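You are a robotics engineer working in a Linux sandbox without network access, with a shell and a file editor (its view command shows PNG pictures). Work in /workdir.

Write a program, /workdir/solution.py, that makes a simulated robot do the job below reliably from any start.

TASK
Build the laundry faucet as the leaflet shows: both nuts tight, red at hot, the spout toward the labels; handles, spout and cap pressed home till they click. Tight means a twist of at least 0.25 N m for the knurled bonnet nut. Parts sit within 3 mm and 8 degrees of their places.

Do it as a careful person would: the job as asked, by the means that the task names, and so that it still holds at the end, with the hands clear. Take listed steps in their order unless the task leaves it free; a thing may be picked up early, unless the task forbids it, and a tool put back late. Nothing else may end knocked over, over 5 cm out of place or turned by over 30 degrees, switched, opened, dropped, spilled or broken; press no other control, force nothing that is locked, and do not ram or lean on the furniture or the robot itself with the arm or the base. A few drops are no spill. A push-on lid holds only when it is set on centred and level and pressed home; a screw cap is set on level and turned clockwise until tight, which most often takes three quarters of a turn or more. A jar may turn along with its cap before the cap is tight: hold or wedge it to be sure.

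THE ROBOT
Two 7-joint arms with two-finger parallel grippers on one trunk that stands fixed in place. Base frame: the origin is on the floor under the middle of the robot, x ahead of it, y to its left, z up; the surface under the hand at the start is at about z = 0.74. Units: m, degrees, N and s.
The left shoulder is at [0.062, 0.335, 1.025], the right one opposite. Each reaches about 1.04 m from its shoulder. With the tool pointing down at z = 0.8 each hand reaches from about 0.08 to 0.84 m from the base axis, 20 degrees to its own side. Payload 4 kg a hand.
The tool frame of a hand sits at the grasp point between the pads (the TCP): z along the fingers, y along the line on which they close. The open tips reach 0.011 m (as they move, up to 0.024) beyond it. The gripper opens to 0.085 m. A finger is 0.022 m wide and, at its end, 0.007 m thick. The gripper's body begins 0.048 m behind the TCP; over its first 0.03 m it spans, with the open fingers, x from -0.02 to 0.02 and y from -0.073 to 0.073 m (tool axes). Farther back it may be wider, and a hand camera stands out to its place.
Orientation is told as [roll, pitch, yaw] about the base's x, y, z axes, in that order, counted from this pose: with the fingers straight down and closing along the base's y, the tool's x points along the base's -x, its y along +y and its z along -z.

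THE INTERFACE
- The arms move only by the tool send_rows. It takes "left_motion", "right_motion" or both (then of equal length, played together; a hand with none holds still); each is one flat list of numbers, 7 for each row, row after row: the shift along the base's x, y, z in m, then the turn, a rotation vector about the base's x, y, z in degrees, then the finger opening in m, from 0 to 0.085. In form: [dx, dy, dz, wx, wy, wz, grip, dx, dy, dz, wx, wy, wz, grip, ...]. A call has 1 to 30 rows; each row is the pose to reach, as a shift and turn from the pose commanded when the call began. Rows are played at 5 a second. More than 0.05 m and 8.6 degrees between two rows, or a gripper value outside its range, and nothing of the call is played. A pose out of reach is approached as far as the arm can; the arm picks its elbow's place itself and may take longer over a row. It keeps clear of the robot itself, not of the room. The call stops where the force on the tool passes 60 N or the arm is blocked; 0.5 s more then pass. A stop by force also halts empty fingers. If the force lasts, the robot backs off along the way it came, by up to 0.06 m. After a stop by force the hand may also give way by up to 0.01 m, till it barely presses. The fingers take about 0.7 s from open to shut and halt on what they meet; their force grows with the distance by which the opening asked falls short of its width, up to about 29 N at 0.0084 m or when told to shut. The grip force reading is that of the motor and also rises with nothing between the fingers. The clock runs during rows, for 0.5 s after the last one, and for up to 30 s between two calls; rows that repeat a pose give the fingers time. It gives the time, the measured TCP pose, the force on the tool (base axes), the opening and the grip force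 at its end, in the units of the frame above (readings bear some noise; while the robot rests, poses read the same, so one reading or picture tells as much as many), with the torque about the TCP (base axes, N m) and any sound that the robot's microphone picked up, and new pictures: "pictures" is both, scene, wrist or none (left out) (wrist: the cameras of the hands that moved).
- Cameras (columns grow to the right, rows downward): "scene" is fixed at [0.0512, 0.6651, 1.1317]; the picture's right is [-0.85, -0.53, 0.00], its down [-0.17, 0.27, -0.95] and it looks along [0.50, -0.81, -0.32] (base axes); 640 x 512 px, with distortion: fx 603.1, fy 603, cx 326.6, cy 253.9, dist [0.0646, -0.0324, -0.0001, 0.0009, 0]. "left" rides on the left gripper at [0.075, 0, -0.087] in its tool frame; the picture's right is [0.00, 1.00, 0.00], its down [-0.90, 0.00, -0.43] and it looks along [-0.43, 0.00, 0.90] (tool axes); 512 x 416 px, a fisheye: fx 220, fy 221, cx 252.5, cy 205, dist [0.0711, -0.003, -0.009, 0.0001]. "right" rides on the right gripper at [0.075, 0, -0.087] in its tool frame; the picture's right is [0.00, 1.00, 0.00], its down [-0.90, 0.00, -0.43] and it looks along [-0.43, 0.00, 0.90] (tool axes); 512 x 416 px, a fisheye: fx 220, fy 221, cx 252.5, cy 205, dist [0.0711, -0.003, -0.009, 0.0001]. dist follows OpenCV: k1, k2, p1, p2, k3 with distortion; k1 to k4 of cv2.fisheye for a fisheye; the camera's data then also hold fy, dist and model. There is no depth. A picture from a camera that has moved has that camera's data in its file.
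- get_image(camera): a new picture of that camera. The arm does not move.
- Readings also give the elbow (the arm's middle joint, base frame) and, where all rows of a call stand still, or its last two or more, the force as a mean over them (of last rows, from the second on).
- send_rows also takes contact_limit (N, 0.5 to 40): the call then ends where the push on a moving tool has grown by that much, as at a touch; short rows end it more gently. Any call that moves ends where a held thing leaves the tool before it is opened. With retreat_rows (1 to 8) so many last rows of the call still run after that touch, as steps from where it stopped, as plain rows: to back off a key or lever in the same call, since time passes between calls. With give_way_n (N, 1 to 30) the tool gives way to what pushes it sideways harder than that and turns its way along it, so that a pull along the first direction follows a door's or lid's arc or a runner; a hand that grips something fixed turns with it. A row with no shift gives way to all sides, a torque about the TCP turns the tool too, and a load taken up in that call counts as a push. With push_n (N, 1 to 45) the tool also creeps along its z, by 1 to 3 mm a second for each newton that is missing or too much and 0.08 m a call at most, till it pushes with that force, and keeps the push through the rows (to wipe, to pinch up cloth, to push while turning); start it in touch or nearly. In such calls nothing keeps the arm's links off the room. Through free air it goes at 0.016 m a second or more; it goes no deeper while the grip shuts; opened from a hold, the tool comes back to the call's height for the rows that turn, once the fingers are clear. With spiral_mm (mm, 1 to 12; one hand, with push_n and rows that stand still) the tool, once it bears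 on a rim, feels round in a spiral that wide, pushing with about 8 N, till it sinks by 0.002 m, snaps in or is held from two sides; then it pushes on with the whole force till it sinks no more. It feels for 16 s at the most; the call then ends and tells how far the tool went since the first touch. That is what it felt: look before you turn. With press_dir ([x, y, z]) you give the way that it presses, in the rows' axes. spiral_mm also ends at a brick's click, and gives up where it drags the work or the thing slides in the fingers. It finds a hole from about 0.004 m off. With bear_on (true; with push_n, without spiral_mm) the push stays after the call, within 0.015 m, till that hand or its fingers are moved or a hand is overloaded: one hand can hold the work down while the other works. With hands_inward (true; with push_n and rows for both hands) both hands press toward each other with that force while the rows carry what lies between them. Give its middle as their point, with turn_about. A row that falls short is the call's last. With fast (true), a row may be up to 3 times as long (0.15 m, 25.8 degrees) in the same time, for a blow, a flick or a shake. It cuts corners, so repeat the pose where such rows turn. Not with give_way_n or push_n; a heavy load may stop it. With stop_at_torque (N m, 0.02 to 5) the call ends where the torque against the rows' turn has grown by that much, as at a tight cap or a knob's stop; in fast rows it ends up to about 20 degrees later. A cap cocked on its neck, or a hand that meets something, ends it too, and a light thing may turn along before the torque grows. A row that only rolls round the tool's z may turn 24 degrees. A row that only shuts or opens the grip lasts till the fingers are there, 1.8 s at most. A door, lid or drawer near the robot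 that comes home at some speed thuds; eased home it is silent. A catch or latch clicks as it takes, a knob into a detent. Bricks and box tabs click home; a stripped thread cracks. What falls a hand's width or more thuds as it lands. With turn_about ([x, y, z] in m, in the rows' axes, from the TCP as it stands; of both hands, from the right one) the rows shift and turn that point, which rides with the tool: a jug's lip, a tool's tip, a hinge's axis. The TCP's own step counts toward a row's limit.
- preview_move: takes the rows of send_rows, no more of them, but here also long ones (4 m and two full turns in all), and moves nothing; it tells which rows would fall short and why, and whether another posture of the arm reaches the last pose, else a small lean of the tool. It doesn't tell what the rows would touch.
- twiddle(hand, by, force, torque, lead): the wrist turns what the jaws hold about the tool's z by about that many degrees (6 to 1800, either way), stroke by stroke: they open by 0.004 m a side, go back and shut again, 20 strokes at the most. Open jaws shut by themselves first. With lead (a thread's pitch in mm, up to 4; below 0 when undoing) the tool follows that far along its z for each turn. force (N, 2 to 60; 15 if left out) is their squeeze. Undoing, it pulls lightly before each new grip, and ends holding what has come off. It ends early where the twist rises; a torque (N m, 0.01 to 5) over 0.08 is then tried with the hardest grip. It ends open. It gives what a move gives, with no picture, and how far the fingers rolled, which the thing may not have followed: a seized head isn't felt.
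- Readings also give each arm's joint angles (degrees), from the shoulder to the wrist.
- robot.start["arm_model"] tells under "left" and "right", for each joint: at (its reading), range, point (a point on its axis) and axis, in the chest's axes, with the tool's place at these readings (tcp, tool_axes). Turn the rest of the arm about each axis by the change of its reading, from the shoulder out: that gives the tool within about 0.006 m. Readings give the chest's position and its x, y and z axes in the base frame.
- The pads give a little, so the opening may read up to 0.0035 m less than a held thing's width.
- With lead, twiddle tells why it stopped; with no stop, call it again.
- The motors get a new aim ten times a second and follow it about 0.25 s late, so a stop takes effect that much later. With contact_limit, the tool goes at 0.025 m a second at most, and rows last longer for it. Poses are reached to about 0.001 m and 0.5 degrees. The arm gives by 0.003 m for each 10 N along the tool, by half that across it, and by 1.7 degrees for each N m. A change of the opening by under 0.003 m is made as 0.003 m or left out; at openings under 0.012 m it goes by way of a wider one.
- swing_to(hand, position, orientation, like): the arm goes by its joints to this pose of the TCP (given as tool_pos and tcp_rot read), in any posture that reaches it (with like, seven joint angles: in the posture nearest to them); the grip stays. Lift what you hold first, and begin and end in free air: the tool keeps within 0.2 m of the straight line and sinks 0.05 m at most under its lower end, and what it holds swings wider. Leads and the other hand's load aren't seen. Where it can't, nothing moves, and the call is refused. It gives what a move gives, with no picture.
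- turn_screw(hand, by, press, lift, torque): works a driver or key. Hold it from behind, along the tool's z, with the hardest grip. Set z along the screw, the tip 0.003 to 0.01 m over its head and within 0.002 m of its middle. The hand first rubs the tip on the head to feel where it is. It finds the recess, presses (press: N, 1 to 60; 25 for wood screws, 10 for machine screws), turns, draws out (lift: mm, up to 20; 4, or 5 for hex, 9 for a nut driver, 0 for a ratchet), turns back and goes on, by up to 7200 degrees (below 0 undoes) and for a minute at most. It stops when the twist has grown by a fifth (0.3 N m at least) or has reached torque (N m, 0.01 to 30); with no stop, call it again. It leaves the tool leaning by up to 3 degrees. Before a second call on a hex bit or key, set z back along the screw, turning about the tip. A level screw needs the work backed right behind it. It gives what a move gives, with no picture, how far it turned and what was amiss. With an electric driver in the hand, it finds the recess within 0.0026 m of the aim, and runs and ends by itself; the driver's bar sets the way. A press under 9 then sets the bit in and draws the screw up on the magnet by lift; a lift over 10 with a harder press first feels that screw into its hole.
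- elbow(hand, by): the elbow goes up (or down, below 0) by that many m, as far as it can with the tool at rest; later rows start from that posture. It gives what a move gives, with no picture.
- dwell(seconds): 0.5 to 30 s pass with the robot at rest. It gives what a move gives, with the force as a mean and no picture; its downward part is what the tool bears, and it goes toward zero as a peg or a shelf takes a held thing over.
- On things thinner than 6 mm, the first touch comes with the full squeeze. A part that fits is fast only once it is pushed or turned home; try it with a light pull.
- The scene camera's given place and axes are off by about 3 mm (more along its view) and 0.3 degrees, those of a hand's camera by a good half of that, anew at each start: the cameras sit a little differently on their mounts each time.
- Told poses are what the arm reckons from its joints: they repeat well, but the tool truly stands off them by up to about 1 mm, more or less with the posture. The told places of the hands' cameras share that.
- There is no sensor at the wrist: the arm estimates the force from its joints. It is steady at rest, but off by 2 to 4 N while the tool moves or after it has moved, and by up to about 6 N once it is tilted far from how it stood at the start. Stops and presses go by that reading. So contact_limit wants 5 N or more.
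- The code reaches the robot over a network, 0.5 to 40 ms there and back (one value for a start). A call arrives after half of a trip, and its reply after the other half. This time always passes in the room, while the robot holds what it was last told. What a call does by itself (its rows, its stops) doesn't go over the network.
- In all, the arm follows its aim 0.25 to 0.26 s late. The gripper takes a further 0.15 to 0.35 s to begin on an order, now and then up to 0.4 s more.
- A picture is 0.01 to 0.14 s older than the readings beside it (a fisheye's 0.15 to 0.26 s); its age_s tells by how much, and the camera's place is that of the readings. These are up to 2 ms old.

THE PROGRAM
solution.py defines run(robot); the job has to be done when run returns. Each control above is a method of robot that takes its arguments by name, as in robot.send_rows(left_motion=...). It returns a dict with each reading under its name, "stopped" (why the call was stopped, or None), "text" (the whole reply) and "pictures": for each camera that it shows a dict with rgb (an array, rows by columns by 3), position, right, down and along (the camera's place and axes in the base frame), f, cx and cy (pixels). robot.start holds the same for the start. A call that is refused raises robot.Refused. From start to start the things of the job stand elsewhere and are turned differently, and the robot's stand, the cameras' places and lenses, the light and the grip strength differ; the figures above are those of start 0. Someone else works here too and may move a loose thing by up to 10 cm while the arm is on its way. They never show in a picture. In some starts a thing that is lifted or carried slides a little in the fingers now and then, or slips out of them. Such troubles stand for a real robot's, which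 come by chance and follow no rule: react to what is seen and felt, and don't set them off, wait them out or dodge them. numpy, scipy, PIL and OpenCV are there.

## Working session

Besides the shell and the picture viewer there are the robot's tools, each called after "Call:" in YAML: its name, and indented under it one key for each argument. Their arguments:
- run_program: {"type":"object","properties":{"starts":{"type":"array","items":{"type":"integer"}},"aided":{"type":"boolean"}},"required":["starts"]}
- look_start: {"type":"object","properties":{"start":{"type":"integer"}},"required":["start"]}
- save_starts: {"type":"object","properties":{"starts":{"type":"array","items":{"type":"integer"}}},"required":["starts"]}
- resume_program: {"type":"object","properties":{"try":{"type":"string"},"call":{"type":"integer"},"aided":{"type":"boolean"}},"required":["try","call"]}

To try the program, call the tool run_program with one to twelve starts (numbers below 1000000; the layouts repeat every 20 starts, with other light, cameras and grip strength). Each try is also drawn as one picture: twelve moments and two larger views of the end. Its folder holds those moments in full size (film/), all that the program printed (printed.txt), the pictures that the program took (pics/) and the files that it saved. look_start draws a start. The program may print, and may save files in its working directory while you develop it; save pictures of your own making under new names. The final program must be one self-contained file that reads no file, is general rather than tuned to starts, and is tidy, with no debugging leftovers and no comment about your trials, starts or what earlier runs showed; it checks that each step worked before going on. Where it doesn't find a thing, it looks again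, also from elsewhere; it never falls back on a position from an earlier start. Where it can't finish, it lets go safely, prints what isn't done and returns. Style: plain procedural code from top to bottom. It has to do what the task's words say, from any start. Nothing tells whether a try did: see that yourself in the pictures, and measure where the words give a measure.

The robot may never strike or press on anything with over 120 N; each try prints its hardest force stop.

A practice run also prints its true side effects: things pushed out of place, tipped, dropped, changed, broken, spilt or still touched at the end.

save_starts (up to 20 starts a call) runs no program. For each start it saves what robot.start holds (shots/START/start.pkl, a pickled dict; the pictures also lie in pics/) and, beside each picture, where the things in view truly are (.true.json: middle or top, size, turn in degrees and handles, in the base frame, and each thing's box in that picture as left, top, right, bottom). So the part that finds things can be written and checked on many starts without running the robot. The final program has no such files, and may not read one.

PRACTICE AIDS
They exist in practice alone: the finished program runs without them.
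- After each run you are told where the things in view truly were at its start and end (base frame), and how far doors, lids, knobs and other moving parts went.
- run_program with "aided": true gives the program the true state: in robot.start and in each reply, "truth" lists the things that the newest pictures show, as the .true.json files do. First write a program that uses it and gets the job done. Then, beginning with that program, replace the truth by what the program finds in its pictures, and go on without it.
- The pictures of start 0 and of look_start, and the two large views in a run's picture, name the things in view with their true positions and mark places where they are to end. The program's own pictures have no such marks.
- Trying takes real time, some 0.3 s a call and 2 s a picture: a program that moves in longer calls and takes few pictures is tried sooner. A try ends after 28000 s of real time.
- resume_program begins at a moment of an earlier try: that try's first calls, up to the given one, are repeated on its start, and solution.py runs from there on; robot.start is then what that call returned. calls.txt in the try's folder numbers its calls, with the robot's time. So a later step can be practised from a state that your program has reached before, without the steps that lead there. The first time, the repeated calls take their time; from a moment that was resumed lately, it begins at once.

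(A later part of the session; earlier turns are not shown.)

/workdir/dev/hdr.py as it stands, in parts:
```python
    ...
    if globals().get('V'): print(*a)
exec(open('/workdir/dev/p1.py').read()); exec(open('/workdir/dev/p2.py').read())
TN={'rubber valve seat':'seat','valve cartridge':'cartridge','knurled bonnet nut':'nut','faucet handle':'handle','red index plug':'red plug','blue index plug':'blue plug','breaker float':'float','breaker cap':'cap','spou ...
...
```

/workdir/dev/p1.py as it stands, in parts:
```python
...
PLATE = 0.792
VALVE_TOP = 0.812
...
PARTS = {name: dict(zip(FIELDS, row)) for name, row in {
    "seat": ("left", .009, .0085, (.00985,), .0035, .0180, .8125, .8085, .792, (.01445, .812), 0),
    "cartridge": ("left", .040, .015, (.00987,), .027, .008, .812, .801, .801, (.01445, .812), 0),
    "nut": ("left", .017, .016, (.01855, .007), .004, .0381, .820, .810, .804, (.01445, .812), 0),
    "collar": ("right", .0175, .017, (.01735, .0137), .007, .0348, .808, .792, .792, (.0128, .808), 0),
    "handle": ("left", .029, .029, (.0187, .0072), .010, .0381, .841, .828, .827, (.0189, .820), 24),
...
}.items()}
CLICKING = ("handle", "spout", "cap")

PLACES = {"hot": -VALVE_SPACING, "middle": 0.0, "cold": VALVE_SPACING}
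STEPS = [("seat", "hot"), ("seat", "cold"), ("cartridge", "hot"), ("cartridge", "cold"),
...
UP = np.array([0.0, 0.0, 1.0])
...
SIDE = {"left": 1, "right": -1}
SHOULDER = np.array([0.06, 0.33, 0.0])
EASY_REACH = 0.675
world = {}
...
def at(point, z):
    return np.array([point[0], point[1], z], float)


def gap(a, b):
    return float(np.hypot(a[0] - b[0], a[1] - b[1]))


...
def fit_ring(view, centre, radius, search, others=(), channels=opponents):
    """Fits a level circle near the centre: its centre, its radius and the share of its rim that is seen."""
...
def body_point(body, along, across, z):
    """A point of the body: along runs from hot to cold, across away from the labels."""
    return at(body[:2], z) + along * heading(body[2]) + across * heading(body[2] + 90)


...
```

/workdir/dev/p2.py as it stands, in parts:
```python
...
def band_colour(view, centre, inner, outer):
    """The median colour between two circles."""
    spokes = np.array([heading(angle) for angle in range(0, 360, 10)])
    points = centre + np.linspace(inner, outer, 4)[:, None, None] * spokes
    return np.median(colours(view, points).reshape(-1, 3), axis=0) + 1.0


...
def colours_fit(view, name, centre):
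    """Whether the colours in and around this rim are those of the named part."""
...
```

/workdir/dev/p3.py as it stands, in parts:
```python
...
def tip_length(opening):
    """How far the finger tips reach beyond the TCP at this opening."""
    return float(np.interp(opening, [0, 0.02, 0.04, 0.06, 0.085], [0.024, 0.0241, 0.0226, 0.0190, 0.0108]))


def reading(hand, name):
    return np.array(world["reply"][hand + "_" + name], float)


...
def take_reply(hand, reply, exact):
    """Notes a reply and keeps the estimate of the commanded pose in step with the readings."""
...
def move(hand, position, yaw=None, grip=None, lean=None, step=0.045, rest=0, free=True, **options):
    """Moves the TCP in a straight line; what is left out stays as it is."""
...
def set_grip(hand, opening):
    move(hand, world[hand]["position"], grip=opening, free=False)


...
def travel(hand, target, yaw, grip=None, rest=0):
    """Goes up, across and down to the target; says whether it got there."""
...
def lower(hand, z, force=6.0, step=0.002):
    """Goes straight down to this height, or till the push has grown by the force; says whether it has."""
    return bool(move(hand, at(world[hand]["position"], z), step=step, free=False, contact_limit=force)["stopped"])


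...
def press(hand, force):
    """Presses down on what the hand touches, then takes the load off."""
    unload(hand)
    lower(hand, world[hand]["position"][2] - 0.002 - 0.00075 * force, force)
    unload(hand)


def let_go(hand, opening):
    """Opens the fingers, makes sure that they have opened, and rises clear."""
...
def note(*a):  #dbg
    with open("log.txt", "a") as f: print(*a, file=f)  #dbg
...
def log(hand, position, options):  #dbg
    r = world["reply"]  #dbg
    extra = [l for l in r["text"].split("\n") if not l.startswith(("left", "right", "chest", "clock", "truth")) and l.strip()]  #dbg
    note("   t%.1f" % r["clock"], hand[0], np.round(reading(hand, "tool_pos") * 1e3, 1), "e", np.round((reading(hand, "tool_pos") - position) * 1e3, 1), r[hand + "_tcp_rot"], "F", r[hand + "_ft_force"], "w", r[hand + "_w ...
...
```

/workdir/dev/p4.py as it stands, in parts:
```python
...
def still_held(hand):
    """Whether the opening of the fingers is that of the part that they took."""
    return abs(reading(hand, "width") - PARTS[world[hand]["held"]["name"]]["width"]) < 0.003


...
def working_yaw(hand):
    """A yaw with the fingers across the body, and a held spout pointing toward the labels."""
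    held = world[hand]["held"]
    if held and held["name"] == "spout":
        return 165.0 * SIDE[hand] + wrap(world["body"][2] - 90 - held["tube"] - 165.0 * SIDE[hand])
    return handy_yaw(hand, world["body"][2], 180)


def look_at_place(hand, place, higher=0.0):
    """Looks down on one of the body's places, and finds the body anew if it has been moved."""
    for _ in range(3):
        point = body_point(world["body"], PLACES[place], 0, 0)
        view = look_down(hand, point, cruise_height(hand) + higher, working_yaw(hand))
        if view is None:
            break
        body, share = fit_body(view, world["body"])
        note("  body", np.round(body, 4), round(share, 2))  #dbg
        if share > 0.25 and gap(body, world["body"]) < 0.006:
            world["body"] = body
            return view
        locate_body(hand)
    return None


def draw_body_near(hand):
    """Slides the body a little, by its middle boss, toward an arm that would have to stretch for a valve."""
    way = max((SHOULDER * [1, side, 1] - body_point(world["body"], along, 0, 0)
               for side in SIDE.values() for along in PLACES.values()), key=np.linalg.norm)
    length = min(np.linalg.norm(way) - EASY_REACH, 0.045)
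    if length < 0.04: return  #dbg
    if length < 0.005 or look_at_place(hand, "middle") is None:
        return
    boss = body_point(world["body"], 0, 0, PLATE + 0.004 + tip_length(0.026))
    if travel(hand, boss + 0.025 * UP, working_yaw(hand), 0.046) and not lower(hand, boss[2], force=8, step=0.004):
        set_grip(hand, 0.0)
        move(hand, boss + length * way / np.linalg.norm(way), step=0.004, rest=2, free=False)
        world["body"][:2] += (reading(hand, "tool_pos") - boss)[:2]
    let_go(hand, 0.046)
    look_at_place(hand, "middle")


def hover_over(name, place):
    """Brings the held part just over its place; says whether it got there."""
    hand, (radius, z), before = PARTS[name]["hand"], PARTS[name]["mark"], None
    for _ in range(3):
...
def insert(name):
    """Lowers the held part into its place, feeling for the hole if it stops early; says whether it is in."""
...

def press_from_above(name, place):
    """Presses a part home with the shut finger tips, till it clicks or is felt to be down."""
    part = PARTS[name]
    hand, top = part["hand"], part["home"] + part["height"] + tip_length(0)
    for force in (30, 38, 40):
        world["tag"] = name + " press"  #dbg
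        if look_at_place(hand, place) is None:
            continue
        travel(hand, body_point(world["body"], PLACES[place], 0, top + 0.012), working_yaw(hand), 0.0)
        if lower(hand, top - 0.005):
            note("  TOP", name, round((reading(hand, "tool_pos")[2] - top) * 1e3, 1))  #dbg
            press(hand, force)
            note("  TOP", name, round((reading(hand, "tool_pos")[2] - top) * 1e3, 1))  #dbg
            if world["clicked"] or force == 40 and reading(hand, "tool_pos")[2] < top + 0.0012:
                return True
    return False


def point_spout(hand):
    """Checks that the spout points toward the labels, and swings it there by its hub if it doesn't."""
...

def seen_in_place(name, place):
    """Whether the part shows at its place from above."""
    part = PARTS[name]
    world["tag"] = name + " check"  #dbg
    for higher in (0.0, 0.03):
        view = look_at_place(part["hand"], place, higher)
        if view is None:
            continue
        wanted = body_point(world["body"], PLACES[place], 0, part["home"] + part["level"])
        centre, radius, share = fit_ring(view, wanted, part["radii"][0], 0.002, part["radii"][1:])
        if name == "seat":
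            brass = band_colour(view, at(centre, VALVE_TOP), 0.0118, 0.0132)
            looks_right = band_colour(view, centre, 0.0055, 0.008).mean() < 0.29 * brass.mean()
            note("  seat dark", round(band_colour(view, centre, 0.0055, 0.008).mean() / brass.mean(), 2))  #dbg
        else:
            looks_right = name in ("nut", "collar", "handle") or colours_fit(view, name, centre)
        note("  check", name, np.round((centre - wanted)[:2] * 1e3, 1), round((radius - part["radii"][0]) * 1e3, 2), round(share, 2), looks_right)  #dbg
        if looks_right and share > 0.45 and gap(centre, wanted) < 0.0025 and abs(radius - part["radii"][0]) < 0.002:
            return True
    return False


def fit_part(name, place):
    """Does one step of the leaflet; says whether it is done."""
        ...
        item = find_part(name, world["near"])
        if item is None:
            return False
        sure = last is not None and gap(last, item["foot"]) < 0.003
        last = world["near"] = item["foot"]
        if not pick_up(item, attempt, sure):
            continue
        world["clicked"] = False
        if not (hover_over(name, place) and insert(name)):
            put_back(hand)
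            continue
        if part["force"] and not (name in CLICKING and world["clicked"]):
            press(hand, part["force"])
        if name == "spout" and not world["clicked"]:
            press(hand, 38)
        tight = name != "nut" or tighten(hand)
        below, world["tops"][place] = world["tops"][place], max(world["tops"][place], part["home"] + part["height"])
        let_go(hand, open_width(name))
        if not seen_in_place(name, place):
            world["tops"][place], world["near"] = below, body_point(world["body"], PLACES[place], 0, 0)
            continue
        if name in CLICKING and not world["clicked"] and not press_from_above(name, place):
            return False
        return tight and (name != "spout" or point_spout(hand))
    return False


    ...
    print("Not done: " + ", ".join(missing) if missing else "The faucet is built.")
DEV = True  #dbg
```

```bash
cd /workdir && cat > dev/ed.py <<'E'
def sub(fn,a,b,n=1):
    s=open(fn).read(); assert s.count(a)>=1,(fn,a); assert n==0 or s.count(a)==n,(fn,a,s.count(a)); open(fn,'w').write(s.replace(a,b))
def subdef(fn,name,new):
    s=open(fn).read(); i=s.index('\ndef '+name+'(')+1; j=s.find('\n\n\n',i)
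    open(fn,'w').write(s[:i]+new.strip('\n')+(s[j:] if j>0 else '\n'))
E
python3 - <<'E'
exec(open('dev/ed.py').read())
subdef('dev/p4.py','draw_body_near','''
def draw_body_near(hand):
    """Slides the body a little, by its middle boss, toward an arm that would have to stretch for a valve."""
    way = max((at(SHOULDER * [1, side] - body_point(world["body"], along, 0, 0)[:2], 0)
               for side in SIDE.values() for along in PLACES.values()), key=np.linalg.norm)
    length = min(np.linalg.norm(way) - EASY_REACH, 0.047)
    if length < 0.008 or look_at_place(hand, "middle") is None:
        return
    boss = body_point(world["body"], 0, 0, PLATE + 0.004 + tip_length(0.026))
    goal = boss + length * way / np.linalg.norm(way)
    if travel(hand, boss + 0.025 * UP, working_yaw(hand), 0.046) and not lower(hand, boss[2], force=8, step=0.004):
        set_grip(hand, 0.0)
        for _ in range(2):
            rest = at(goal - reading(hand, "tool_pos"), 0)
            move(hand, world[hand]["position"] + rest, step=0.004, rest=2, free=False)
        move(hand, reading(hand, "tool_pos"), rest=2, free=False)
        world["body"][:2] += (reading(hand, "tool_pos") - boss)[:2]
    let_go(hand, 0.046)
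    look_at_place(hand, "middle")
''')
sub('dev/p1.py','SHOULDER = np.array([0.06, 0.33, 0.0])','SHOULDER = np.array([0.06, 0.33])')
sub('dev/p1.py','.812, .801, .801, (.01445, .812), 0)','.812, .801, .801, (.01445, .812), 10)')
sub('dev/p1.py','''CLICKING = ("handle", "spout", "cap")
''','''CLICKING = ("handle", "spout", "cap")
PUSH_FITS = ("seat", "red plug", "blue plug")
''')
subdef('dev/p4.py','tighten','''
def twirl(hand, way):
    """Turns the nut for a few strokes, down (1) or up (-1); says whether it has taken the torque."""
    reply = world["robot"].twiddle(hand=hand, by=1080 * way, force=15, torque=0.4 if way > 0 else 1.0, lead=1.5 * way)
    world[hand].update(yaw=SIDE[hand] * (165.0 - reply[hand + "_joint angles"][6]), grip=reply[hand + "_width"])
    take_reply(hand, reply, False)
    log(hand, world[hand]["position"], "twiddle")  #dbg
    return "rose to the torque" in reply["text"]


def tighten(hand):
    """Screws the nut down till it is tight; one that jams early or finds no thread is taken off again."""
    start = reading(hand, "tool_pos")[2]
    if any(twirl(hand, 1) for _ in range(4)) and reading(hand, "tool_pos")[2] < start - 0.003 - TEST.pop("jam", 0):
        return True
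    for _ in range(4):
        twirl(hand, -1)
        if still_held(hand):
            set_grip(hand, 0.0)
            break
    return False
''')
subdef('dev/p4.py','press_from_above','''
def press_from_above(name, place):
    """Presses a part home with the shut finger tips, till it clicks or is felt to be down."""
    hand, top = PARTS[name]["hand"], world["tops"][place] + tip_length(0)
    for force in (30, 38, 40) if name in CLICKING else (12, 20, 30):
        world["tag"] = name + " press"  #dbg
        if look_at_place(hand, place) is None:
            continue
        travel(hand, body_point(world["body"], PLACES[place], 0, top + 0.012), working_yaw(hand), 0.0)
        if lower(hand, top - 0.008):
            note("  TOP", name, round((reading(hand, "tool_pos")[2] - top) * 1e3, 1))  #dbg
            press(hand, force)
            note("  TOP", name, round((reading(hand, "tool_pos")[2] - top) * 1e3, 1))  #dbg
            down = reading(hand, "tool_pos")[2] < top + 0.0015
            if world["clicked"] or down and (name in PUSH_FITS or force == 40):
                return True
    return False
''')
subdef('dev/p4.py','seen_in_place','''
def seen_in_place(name, place):
    """Whether the part shows at its place from above; a seat darkens its bore."""
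    part = PARTS[name]
    world["tag"] = name + " check"  #dbg
    for higher in (0.0, 0.03):
        view = look_at_place(part["hand"], place, higher)
        if view is None:
            continue
        wanted = body_point(world["body"], PLACES[place], 0, part["home"] + part["level"])
        if name == "seat":
            brass = band_colour(view, at(wanted, VALVE_TOP), 0.0118, 0.0132)
            seen = band_colour(view, wanted, 0.001, 0.007).mean() < 0.37 * brass.mean()
            note("  seat dark", round(band_colour(view, wanted, 0.001, 0.007).mean() / brass.mean(), 2))  #dbg
        else:
            centre, radius, share = fit_ring(view, wanted, part["radii"][0], 0.002, part["radii"][1:])
            seen = (share > 0.45 and gap(centre, wanted) < 0.0025 and abs(radius - part["radii"][0]) < 0.002
                    and (name in ("nut", "collar", "handle") or colours_fit(view, name, centre)))
            note("  check", name, np.round((centre - wanted)[:2] * 1e3, 1), round((radius - part["radii"][0]) * 1e3, 2), round(share, 2), seen)  #dbg
        if seen:
            return True
    return False
''')
sub('dev/p4.py','''        if not (hover_over(name, place) and insert(name)):''','''        if not (hover_over(name, place) and insert(name) and (name != "nut" or tighten(hand))):''')
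sub('dev/p4.py','''        tight = name != "nut" or tighten(hand)
''','')
sub('dev/p4.py','''        if name in CLICKING and not world["clicked"] and not press_from_above(name, place):
            return False
        return tight and (name != "spout" or point_spout(hand))''','''        if (name in PUSH_FITS or name in CLICKING and not world["clicked"]) and not press_from_above(name, place):
            return False
        return name != "spout" or point_spout(hand)''')
sub('dev/p4.py','DEV = True  #dbg','DEV = True  #dbg\nTEST = {"jam": 0.01}  #dbg')
E
cat dev/p1.py dev/p2.py dev/p3.py dev/p4.py > solution.py && python3 -c "import ast;ast.parse(open('solution.py').read())"
```

```text
(no output)
```

Call:
run_program:
  starts: [88,96,78,79]
  aided: true

```text
start 88: the program ran to its end; ended at 891 s after 318 calls; force stops 0; side effects: none; picture: runs/013_start88/film.png
truly, at the start (base frame, m): faucet body middle [0.615, 0.089, 0.776], turned -158.0 degrees; rubber valve seat middle [0.498, 0.446, 0.748], turned -93.0 degrees; valve cartridge middle [0.563, 0.442, 0.764], turned -93.0 degrees; red index plug middle [0.474, -0.182, 0.752], turned -88.0 degrees; rubber valve seat middle [0.494, 0.361, 0.748], turned -93.0 degrees; valve cartridge middle [0.559, 0.357, 0.764], turned -93.0 degrees; blue index plug middle [0.477, -0.241, 0.752], turned -88.0 degrees; spout collar middle [0.68, -0.183, 0.753], turned -88.0 degrees; breaker float middle [0.61, -0.186, 0.755], turned -88.0 degrees; knurled bonnet nut middle [0.631, 0.439, 0.752], turned -93.0 degrees; faucet handle middle [0.706, 0.434, 0.758], turned -93.0 degrees; knurled bonnet nut middle [0.627, 0.354, 0.752], turned -93.0 degrees; faucet handle middle [0.701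, 0.349, 0.758], turned -93.0 degrees; swing spout middle [0.613, -0.316, 0.786], turned -88.0 degrees; breaker cap middle [0.54, -0.204, 0.76], turned -88.0 degrees; teal valve tray middle [0.601, 0.405, 0.746], turned -93.0 degrees
truly, at the end (base frame, m): faucet body middle [0.582, 0.066, 0.776], turned -158.0 degrees; valve cartridge middle [0.536, 0.047, 0.821], turned 18.0 degrees; red index plug middle [0.474, -0.182, 0.752], turned -88.0 degrees; valve cartridge middle [0.629, 0.084, 0.821], turned 155.0 degrees; blue index plug middle [0.477, -0.241, 0.752], turned -88.0 degrees; spout collar middle [0.68, -0.183, 0.753], turned -88.0 degrees; breaker float middle [0.61, -0.186, 0.755], turned -88.0 degrees; knurled bonnet nut middle [0.629, 0.085, 0.818], turned 74.0 degrees; faucet handle middle [0.706, 0.434, 0.758], turned -93.0 degrees; knurled bonnet nut middle [0.63, 0.355, 0.752], turned -105.0 degrees; faucet handle middle [0.701, 0.349, 0.758], turned -93.0 degrees; swing spout middle [0.613, -0.316, 0.786], turned -88.0 degrees; breaker cap middle [0.54, -0.204, 0.76], turned -88.0 degrees; hand towel middle [0.177, -0.582, 0.996], its own corners [[0.358, -0.572, 0.824], [0.008, -0.577, 0.824], [0.0, -0.603, 0.852], [0.343, -0.597, 0.852]], 7% lying open; teal spout tray middle [0.582, -0.247, 0.757], turned -88.0 degrees; teal valve tray middle [0.601, 0.405, 0.746], turned -93.0 degrees
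Not done: nut (hot), nut (cold), collar (middle), handle (hot), handle (cold), red plug (hot), blue plug (cold), spout (middle), float (middle), cap (middle)

start 96: the program ran to its end; ended at 952 s after 332 calls; force stops 0; side effects: none; picture: runs/013_start96/film.png
truly, at the start (base frame, m): faucet body middle [0.623, -0.052, 0.776], turned -97.0 degrees; rubber valve seat middle [0.465, 0.315, 0.748], turned -95.0 degrees; valve cartridge middle [0.53, 0.309, 0.764], turned -95.0 degrees; red index plug middle [0.438, -0.293, 0.752], turned -87.0 degrees; rubber valve seat middle [0.457, 0.231, 0.748], turned -95.0 degrees; valve cartridge middle [0.522, 0.225, 0.764], turned -95.0 degrees; blue index plug middle [0.441, -0.353, 0.752], turned -87.0 degrees; spout collar middle [0.643, -0.293, 0.753], turned -87.0 degrees; breaker float middle [0.573, -0.296, 0.755], turned -87.0 degrees; knurled bonnet nut middle [0.598, 0.303, 0.752], turned -95.0 degrees; faucet handle middle [0.672, 0.296, 0.758], turned -95.0 degrees; knurled bonnet nut middle [0.59, 0.218, 0.752], turned -95.0 degrees; faucet handle middle [0.665, 0.211, 0.758], turned -95.0 degrees; swing spout middle [0.578, -0.426, 0.786], turned -87.0 degrees; breaker cap middle [0.504, -0.315, 0.76], turned -87.0 degrees; teal spout tray middle [0.546, -0.358, 0.757], turned -87.0 degrees
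truly, at the end (base frame, m): faucet body middle [0.6, -0.034, 0.776], turned -92.0 degrees; valve cartridge middle [0.602, 0.018, 0.821], turned 69.0 degrees; red index plug middle [0.438, -0.293, 0.752], turned -87.0 degrees; valve cartridge middle [0.599, -0.084, 0.821], turned -98.0 degrees; blue index plug middle [0.441, -0.353, 0.752], turned -87.0 degrees; spout collar middle [0.643, -0.293, 0.753], turned -87.0 degrees; breaker float middle [0.573, -0.296, 0.755], turned -87.0 degrees; knurled bonnet nut middle [0.602, 0.017, 0.818], turned -120.0 degrees; faucet handle middle [0.673, 0.296, 0.758], turned -95.0 degrees; knurled bonnet nut middle [0.592, 0.22, 0.752], turned -104.0 degrees; faucet handle middle [0.665, 0.211, 0.758], turned -95.0 degrees; swing spout middle [0.578, -0.426, 0.786], turned -87.0 degrees; breaker cap middle [0.504, -0.315, 0.76], turned -87.0 degrees; teal spout tray middle [0.546, -0.358, 0.757], turned -87.0 degrees; teal valve tray middle [0.567, 0.271, 0.746], turned -95.0 degrees
Not done: nut (hot), nut (cold), collar (middle), handle (hot), handle (cold), red plug (hot), blue plug (cold), spout (middle), float (middle), cap (middle)

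start 78: the program ran to its end; ended at 891 s after 315 calls; force stops 0; side effects: none; picture: runs/013_start78/film.png
truly, at the start (base frame, m): faucet body middle [0.553, -0.066, 0.776], turned 69.0 degrees; rubber valve seat middle [0.501, 0.281, 0.748], turned -94.0 degrees; valve cartridge middle [0.566, 0.276, 0.764], turned -94.0 degrees; red index plug middle [0.479, -0.26, 0.752], turned -90.0 degrees; rubber valve seat middle [0.495, 0.196, 0.748], turned -94.0 degrees; valve cartridge middle [0.56, 0.191, 0.764], turned -94.0 degrees; blue index plug middle [0.479, -0.32, 0.752], turned -90.0 degrees; spout collar middle [0.684, -0.271, 0.753], turned -90.0 degrees; breaker float middle [0.614, -0.271, 0.755], turned -90.0 degrees; knurled bonnet nut middle [0.634, 0.271, 0.752], turned -94.0 degrees; faucet handle middle [0.709, 0.265, 0.758], turned -94.0 degrees; knurled bonnet nut middle [0.627, 0.186, 0.752], turned -94.0 degrees; faucet handle middle [0.702, 0.181, 0.758], turned -94.0 degrees; swing spout middle [0.611, -0.401, 0.786], turned -90.0 degrees; breaker cap middle [0.544, -0.285, 0.76], turned -90.0 degrees; teal valve tray middle [0.603, 0.238, 0.746], turned -94.0 degrees
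truly, at the end (base frame, m): faucet body middle [0.553, -0.067, 0.776], turned 70.0 degrees; valve cartridge middle [0.535, -0.115, 0.821], turned 66.0 degrees; red index plug middle [0.479, -0.26, 0.752], turned -90.0 degrees; valve cartridge middle [0.571, -0.019, 0.821], turned -115.0 degrees; blue index plug middle [0.479, -0.32, 0.752], turned -90.0 degrees; spout collar middle [0.684, -0.271, 0.753], turned -90.0 degrees; breaker float middle [0.614, -0.271, 0.755], turned -90.0 degrees; knurled bonnet nut middle [0.536, -0.114, 0.818], turned -1.0 degrees; faucet handle middle [0.709, 0.265, 0.758], turned -94.0 degrees; knurled bonnet nut middle [0.63, 0.189, 0.752], turned -105.0 degrees; faucet handle middle [0.702, 0.181, 0.758], turned -94.0 degrees; swing spout middle [0.611, -0.401, 0.786], turned -90.0 degrees; breaker cap middle [0.544, -0.285, 0.76], turned -90.0 degrees; teal spout tray middle [0.584, -0.331, 0.757], turned -90.0 degrees; teal valve tray middle [0.603, 0.238, 0.746], turned -94.0 degrees
Not done: nut (hot), nut (cold), collar (middle), handle (hot), handle (cold), red plug (hot), blue plug (cold), spout (middle), float (middle), cap (middle)

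start 79: the program ran to its end; ended at 971 s after 318 calls; force stops 0; side effects: none; picture: runs/013_start79/film.png
truly, at the start (base frame, m): faucet body middle [0.482, -0.049, 0.776], turned -108.0 degrees; rubber valve seat middle [0.383, 0.242, 0.748], turned -88.0 degrees; valve cartridge middle [0.448, 0.244, 0.764], turned -88.0 degrees; red index plug middle [0.38, -0.247, 0.752], turned -94.0 degrees; rubber valve seat middle [0.385, 0.157, 0.748], turned -88.0 degrees; valve cartridge middle [0.45, 0.159, 0.764], turned -88.0 degrees; blue index plug middle [0.376, -0.307, 0.752], turned -94.0 degrees; spout collar middle [0.584, -0.273, 0.753], turned -94.0 degrees; breaker float middle [0.514, -0.268, 0.755], turned -94.0 degrees; knurled bonnet nut middle [0.516, 0.246, 0.752], turned -88.0 degrees; faucet handle middle [0.591, 0.248, 0.758], turned -88.0 degrees; knurled bonnet nut middle [0.518, 0.161, 0.752], turned -88.0 degrees; faucet handle middle [0.593, 0.163, 0.758], turned -88.0 degrees; swing spout middle [0.502, -0.397, 0.786], turned -94.0 degrees; breaker cap middle [0.443, -0.277, 0.76], turned -94.0 degrees; teal valve tray middle [0.489, 0.21, 0.746], turned -88.0 degrees
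truly, at the end (base frame, m): faucet body middle [0.482, -0.049, 0.776], turned -108.0 degrees; valve cartridge middle [0.466, -0.098, 0.821], turned -106.0 degrees; red index plug middle [0.38, -0.247, 0.752], turned -94.0 degrees; valve cartridge middle [0.497, 0.0, 0.821], turned 73.0 degrees; blue index plug middle [0.376, -0.307, 0.752], turned -94.0 degrees; spout collar middle [0.584, -0.273, 0.753], turned -94.0 degrees; breaker float middle [0.514, -0.268, 0.755], turned -94.0 degrees; knurled bonnet nut middle [0.497, 0.0, 0.818], turned -72.0 degrees; faucet handle middle [0.591, 0.248, 0.758], turned -88.0 degrees; knurled bonnet nut middle [0.52, 0.158, 0.752], turned -99.0 degrees; faucet handle middle [0.593, 0.163, 0.758], turned -88.0 degrees; swing spout middle [0.502, -0.397, 0.786], turned -94.0 degrees; breaker cap middle [0.443, -0.277, 0.76], turned -94.0 degrees; teal spout tray middle [0.48, -0.325, 0.757], turned -94.0 degrees; teal valve tray middle [0.489, 0.21, 0.746], turned -88.0 degrees; blue tape gun middle [0.511, 0.644, 0.769], turned 10.0 degrees
Not done: nut (hot), nut (cold), collar (middle), handle (hot), handle (cold), red plug (hot), blue plug (cold), spout (middle), float (middle), cap (middle)
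```

```bash
cd /workdir; awk '/^STEP nut hot 0/{p=1} p{print}' runs/013_start78/log.txt | grep -E "STEP|twiddle|FOOT|check" | cut -c1-330 | head -30; awk '/^STEP nut hot 0/{p=1} /^STEP nut hot 1/{exit} p{print}' runs/013_start78/log.txt | tail -8 | cut -c1-330; echo;  awk '/^STEP/{exit} {print}' runs/013_start88/log.txt | tail -11 | cut -c1-200; grep -h TOP runs/013*/log.txt | tr '\n' ' '
```

```text
STEP nut hot 0
  FOOT nut 0.8097 True
   t241.8 l [ 535.6 -114.6  832.2] e [0. 0. 0.] [0.9, 0.4, -40.6] F [0.3, 0.4, 1.2] w 0.0573 0.0 twiddle fingers rolled: 830.0 strokes: 6
   t309.8 l [ 535.8 -115.5  829.4] e [0. 0. 0.] [-0.6, -1.0, 105.8] F [1.5, 0.6, -0.2] w 0.057 0.1 twiddle fingers rolled: 605.0 strokes: 6 stopped: the twist at the wrist rose to the torque asked for
   t372.9 l [ 535.  -114.1  833.1] e [0. 0. 0.] [0.0, 0.8, -54.5] F [1.3, 0.4, 0.4] w 0.0559 0.1 twiddle fingers rolled: -740.0 strokes: 5
   t444.4 l [ 535.9 -115.   836.7] e [0. 0. 0.] [-0.4, 0.6, -54.4] F [1.1, 0.5, 0.6] w 0.0551 0.1 twiddle fingers rolled: -720.0 strokes: 5
   t491.5 l [ 536.3 -114.5  838.3] e [0. 0. 0.] [-0.1, -0.1, -102.7] F [1.1, 1.3, -0.6] w 0.0559 0.1 twiddle fingers rolled: -270.0 strokes: 4 stopped: it turns too hard, or the strokes slip, at about 0.64 N m
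   t556.9 l [ 535.7 -114.5  841.5] e [0. 0. 0.] [-0.2, -0.2, -52.2] F [1.3, 0.5, -0.6] w 0.0573 0.0 twiddle fingers rolled: -590.0 strokes: 4
STEP nut hot 1
  FOOT nut 0.8272 True
  FOOT after spiral nut 0.825
STEP nut hot 2
  FOOT nut 0.8268 True
  FOOT after spiral nut 0.8266
STEP nut hot 3
  FOOT nut 0.8272 True
  FOOT after spiral nut 0.8256
STEP nut hot 4
  FOOT nut 0.8272 True
  FOOT after spiral nut 0.8251
STEP nut hot 5
  FOOT nut 0.8271 True
  FOOT after spiral nut 0.8252
STEP nut hot 6
  FOOT nut 0.8269 True
  FOOT after spiral nut 0.8267
   t241.8 l [ 535.6 -114.6  832.2] e [0. 0. 0.] [0.9, 0.4, -40.6] F [0.3, 0.4, 1.2] w 0.0573 0.0 twiddle fingers rolled: 830.0 strokes: 6
   t309.8 l [ 535.8 -115.5  829.4] e [0. 0. 0.] [-0.6, -1.0, 105.8] F [1.5, 0.6, -0.2] w 0.057 0.1 twiddle fingers rolled: 605.0 strokes: 6 stopped: the twist at the wrist rose to the torque asked for
   t372.9 l [ 535.  -114.1  833.1] e [0. 0. 0.] [0.0, 0.8, -54.5] F [1.3, 0.4, 0.4] w 0.0559 0.1 twiddle fingers rolled: -740.0 strokes: 5
   t444.4 l [ 535.9 -115.   836.7] e [0. 0. 0.] [-0.4, 0.6, -54.4] F [1.1, 0.5, 0.6] w 0.0551 0.1 twiddle fingers rolled: -720.0 strokes: 5
   t491.5 l [ 536.3 -114.5  838.3] e [0. 0. 0.] [-0.1, -0.1, -102.7] F [1.1, 1.3, -0.6] w 0.0559 0.1 twiddle fingers rolled: -270.0 strokes: 4 stopped: it turns too hard, or the strokes slip, at about 0.64 N m
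   t556.9 l [ 535.7 -114.5  841.5] e [0. 0. 0.] [-0.2, -0.2, -52.2] F [1.3, 0.5, -0.6] w 0.0573 0.0 twiddle fingers rolled: -590.0 strokes: 4
   t557.6 l [ 535.7 -114.5  841.6] e [0.  0.  0.1] [-0.2, -0.2, -52.2] F [1.4, 0.2, -0.8] w 0.0573 0.1  
   t558.6 l [ 535.8 -113.9  887.5] e [0.1 0.6 0.5] [-0.2, -0.2, -52.2] F [0.7, 0.4, -1.1] w 0.0573 0.0  

   t46.7 l [615.2  89.5 844.8] e [0.4 0.1 0.1] [0.1, -0.2, -158.6] F [0.6, -1.1, 0.3] w 0.0464 0.1  
   t48.6 l [614.8  88.8 819.4] e [-0.1 -0.6 -0.2] [0.1, -0.2, -158.6] F [0.6, -0.4, 0.1] w 0.0464 0.0 {'contact_limit': 8} 
   t50.4 l [614.9  88.7 819.5] e [ 0.  -0.7 -0.1] [0.1, -0.2, -158.2] F [0.5, -0.9, 0.8] w 0.0259 40.8  
   t53.7 l [584.   70.1 820. ] e [7.2 7.7 0.3] [-0.2, 0.7, -157.9] F [9.2, 6.4, 1.2] w 0.0259 40.4  
   t55.2 l [576.7  63.5 819.9] e [7.1 9.4 0.2] [-0.4, 0.9, -157.7] F [10.0, 10.7, 0.4] w 0.0259 40.3  
   t56.3 l [576.9  63.7 820. ] e [0.2 0.2 0.1] [-0.2, 0.0, -158.1] F [1.1, 0.8, 1.2] w 0.0259 40.6  
   t57.4 l [576.8  63.  820.1] e [ 0.1 -0.5  0.2] [-0.2, 0.0, -158.2] F [0.0, -0.2, 0.3] w 0.0456 0.1  
   t58.4 l [576.5  63.7 876.3] e [-0.2  0.2  0.3] [-0.1, 0.1, -158.1] F [0.4, 0.0, -0.5] w 0.0456 0.1  
   t59.7 l [507.3  35.7 876. ] e [ 0.1 -0.3  0. ] [-0.2, 0.0, -158.1] F [0.5, -0.2, -0.4] w 0.0456 0.0  
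   shot 11 calibrate
  body [   0.5819    0.0664 -158.472 ] 0.94
  TOP seat 0.7   TOP seat 0.7   TOP seat 0.7   TOP seat 0.7   TOP seat -0.6   TOP seat -0.6   TOP seat -0.7   TOP seat -0.7   TOP seat -0.0   TOP seat -0.0   TOP seat -0.1   TOP seat -0.1   TOP seat -0.1   TOP seat -0.1   TOP seat -0.2   TOP seat -0.2 
```

```bash
cd /workdir && python3 - <<'E'
exec(open('dev/ed.py').read())
subdef('dev/p4.py','draw_body_near','''
def draw_body_near(hand):
    """Slides the body a little, by its middle boss, toward an arm that would have to stretch for a valve."""
    way = max((at(SHOULDER * [1, side] - body_point(world["body"], along, 0, 0)[:2], 0)
               for side in SIDE.values() for along in PLACES.values()), key=np.linalg.norm)
    length = np.clip(np.linalg.norm(way) - EASY_REACH, 0, 0.046)
    goal = body_point(world["body"], 0, 0, PLATE + 0.004 + tip_length(0.026)) + length * way / np.linalg.norm(way)
    for _ in range(2):
        boss = at(world["body"], goal[2])
        if gap(boss, goal) < 0.005:
            return
        if travel(hand, boss + 0.025 * UP, working_yaw(hand), 0.046) and not lower(hand, boss[2], force=8, step=0.004):
            set_grip(hand, 0.0)
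            for _ in range(2):
                short = at(goal - reading(hand, "tool_pos"), 0)
                move(hand, world[hand]["position"] + short, step=0.004, rest=2, free=False)
            move(hand, reading(hand, "tool_pos"), rest=2, free=False)
            world["body"][:2] += (reading(hand, "tool_pos") - boss)[:2]
        let_go(hand, 0.046)
        look_at_place(hand, "middle")
''')
sub('dev/p4.py','''    for _ in range(4):
        twirl(hand, -1)
        if still_held(hand):
            set_grip(hand, 0.0)
            break
    return False''','''    for _ in range(2):
        if not still_held(hand):
            twirl(hand, -1)
    set_grip(hand, 0.0)
    return False''')
sub('dev/p4.py',' - TEST.pop("jam", 0):',':')
sub('dev/p4.py','\nTEST = {"jam": 0.01}  #dbg','')
sub('dev/p4.py','''        if share > 0.25 and gap(body, world["body"]) < 0.006:''','''        if share > 0.25 and gap(body, world["body"]) < 0.008:''')
E
cat dev/p1.py dev/p2.py dev/p3.py dev/p4.py > solution.py && python3 -c "import ast;ast.parse(open('solution.py').read())"
```

```text
(no output)
```

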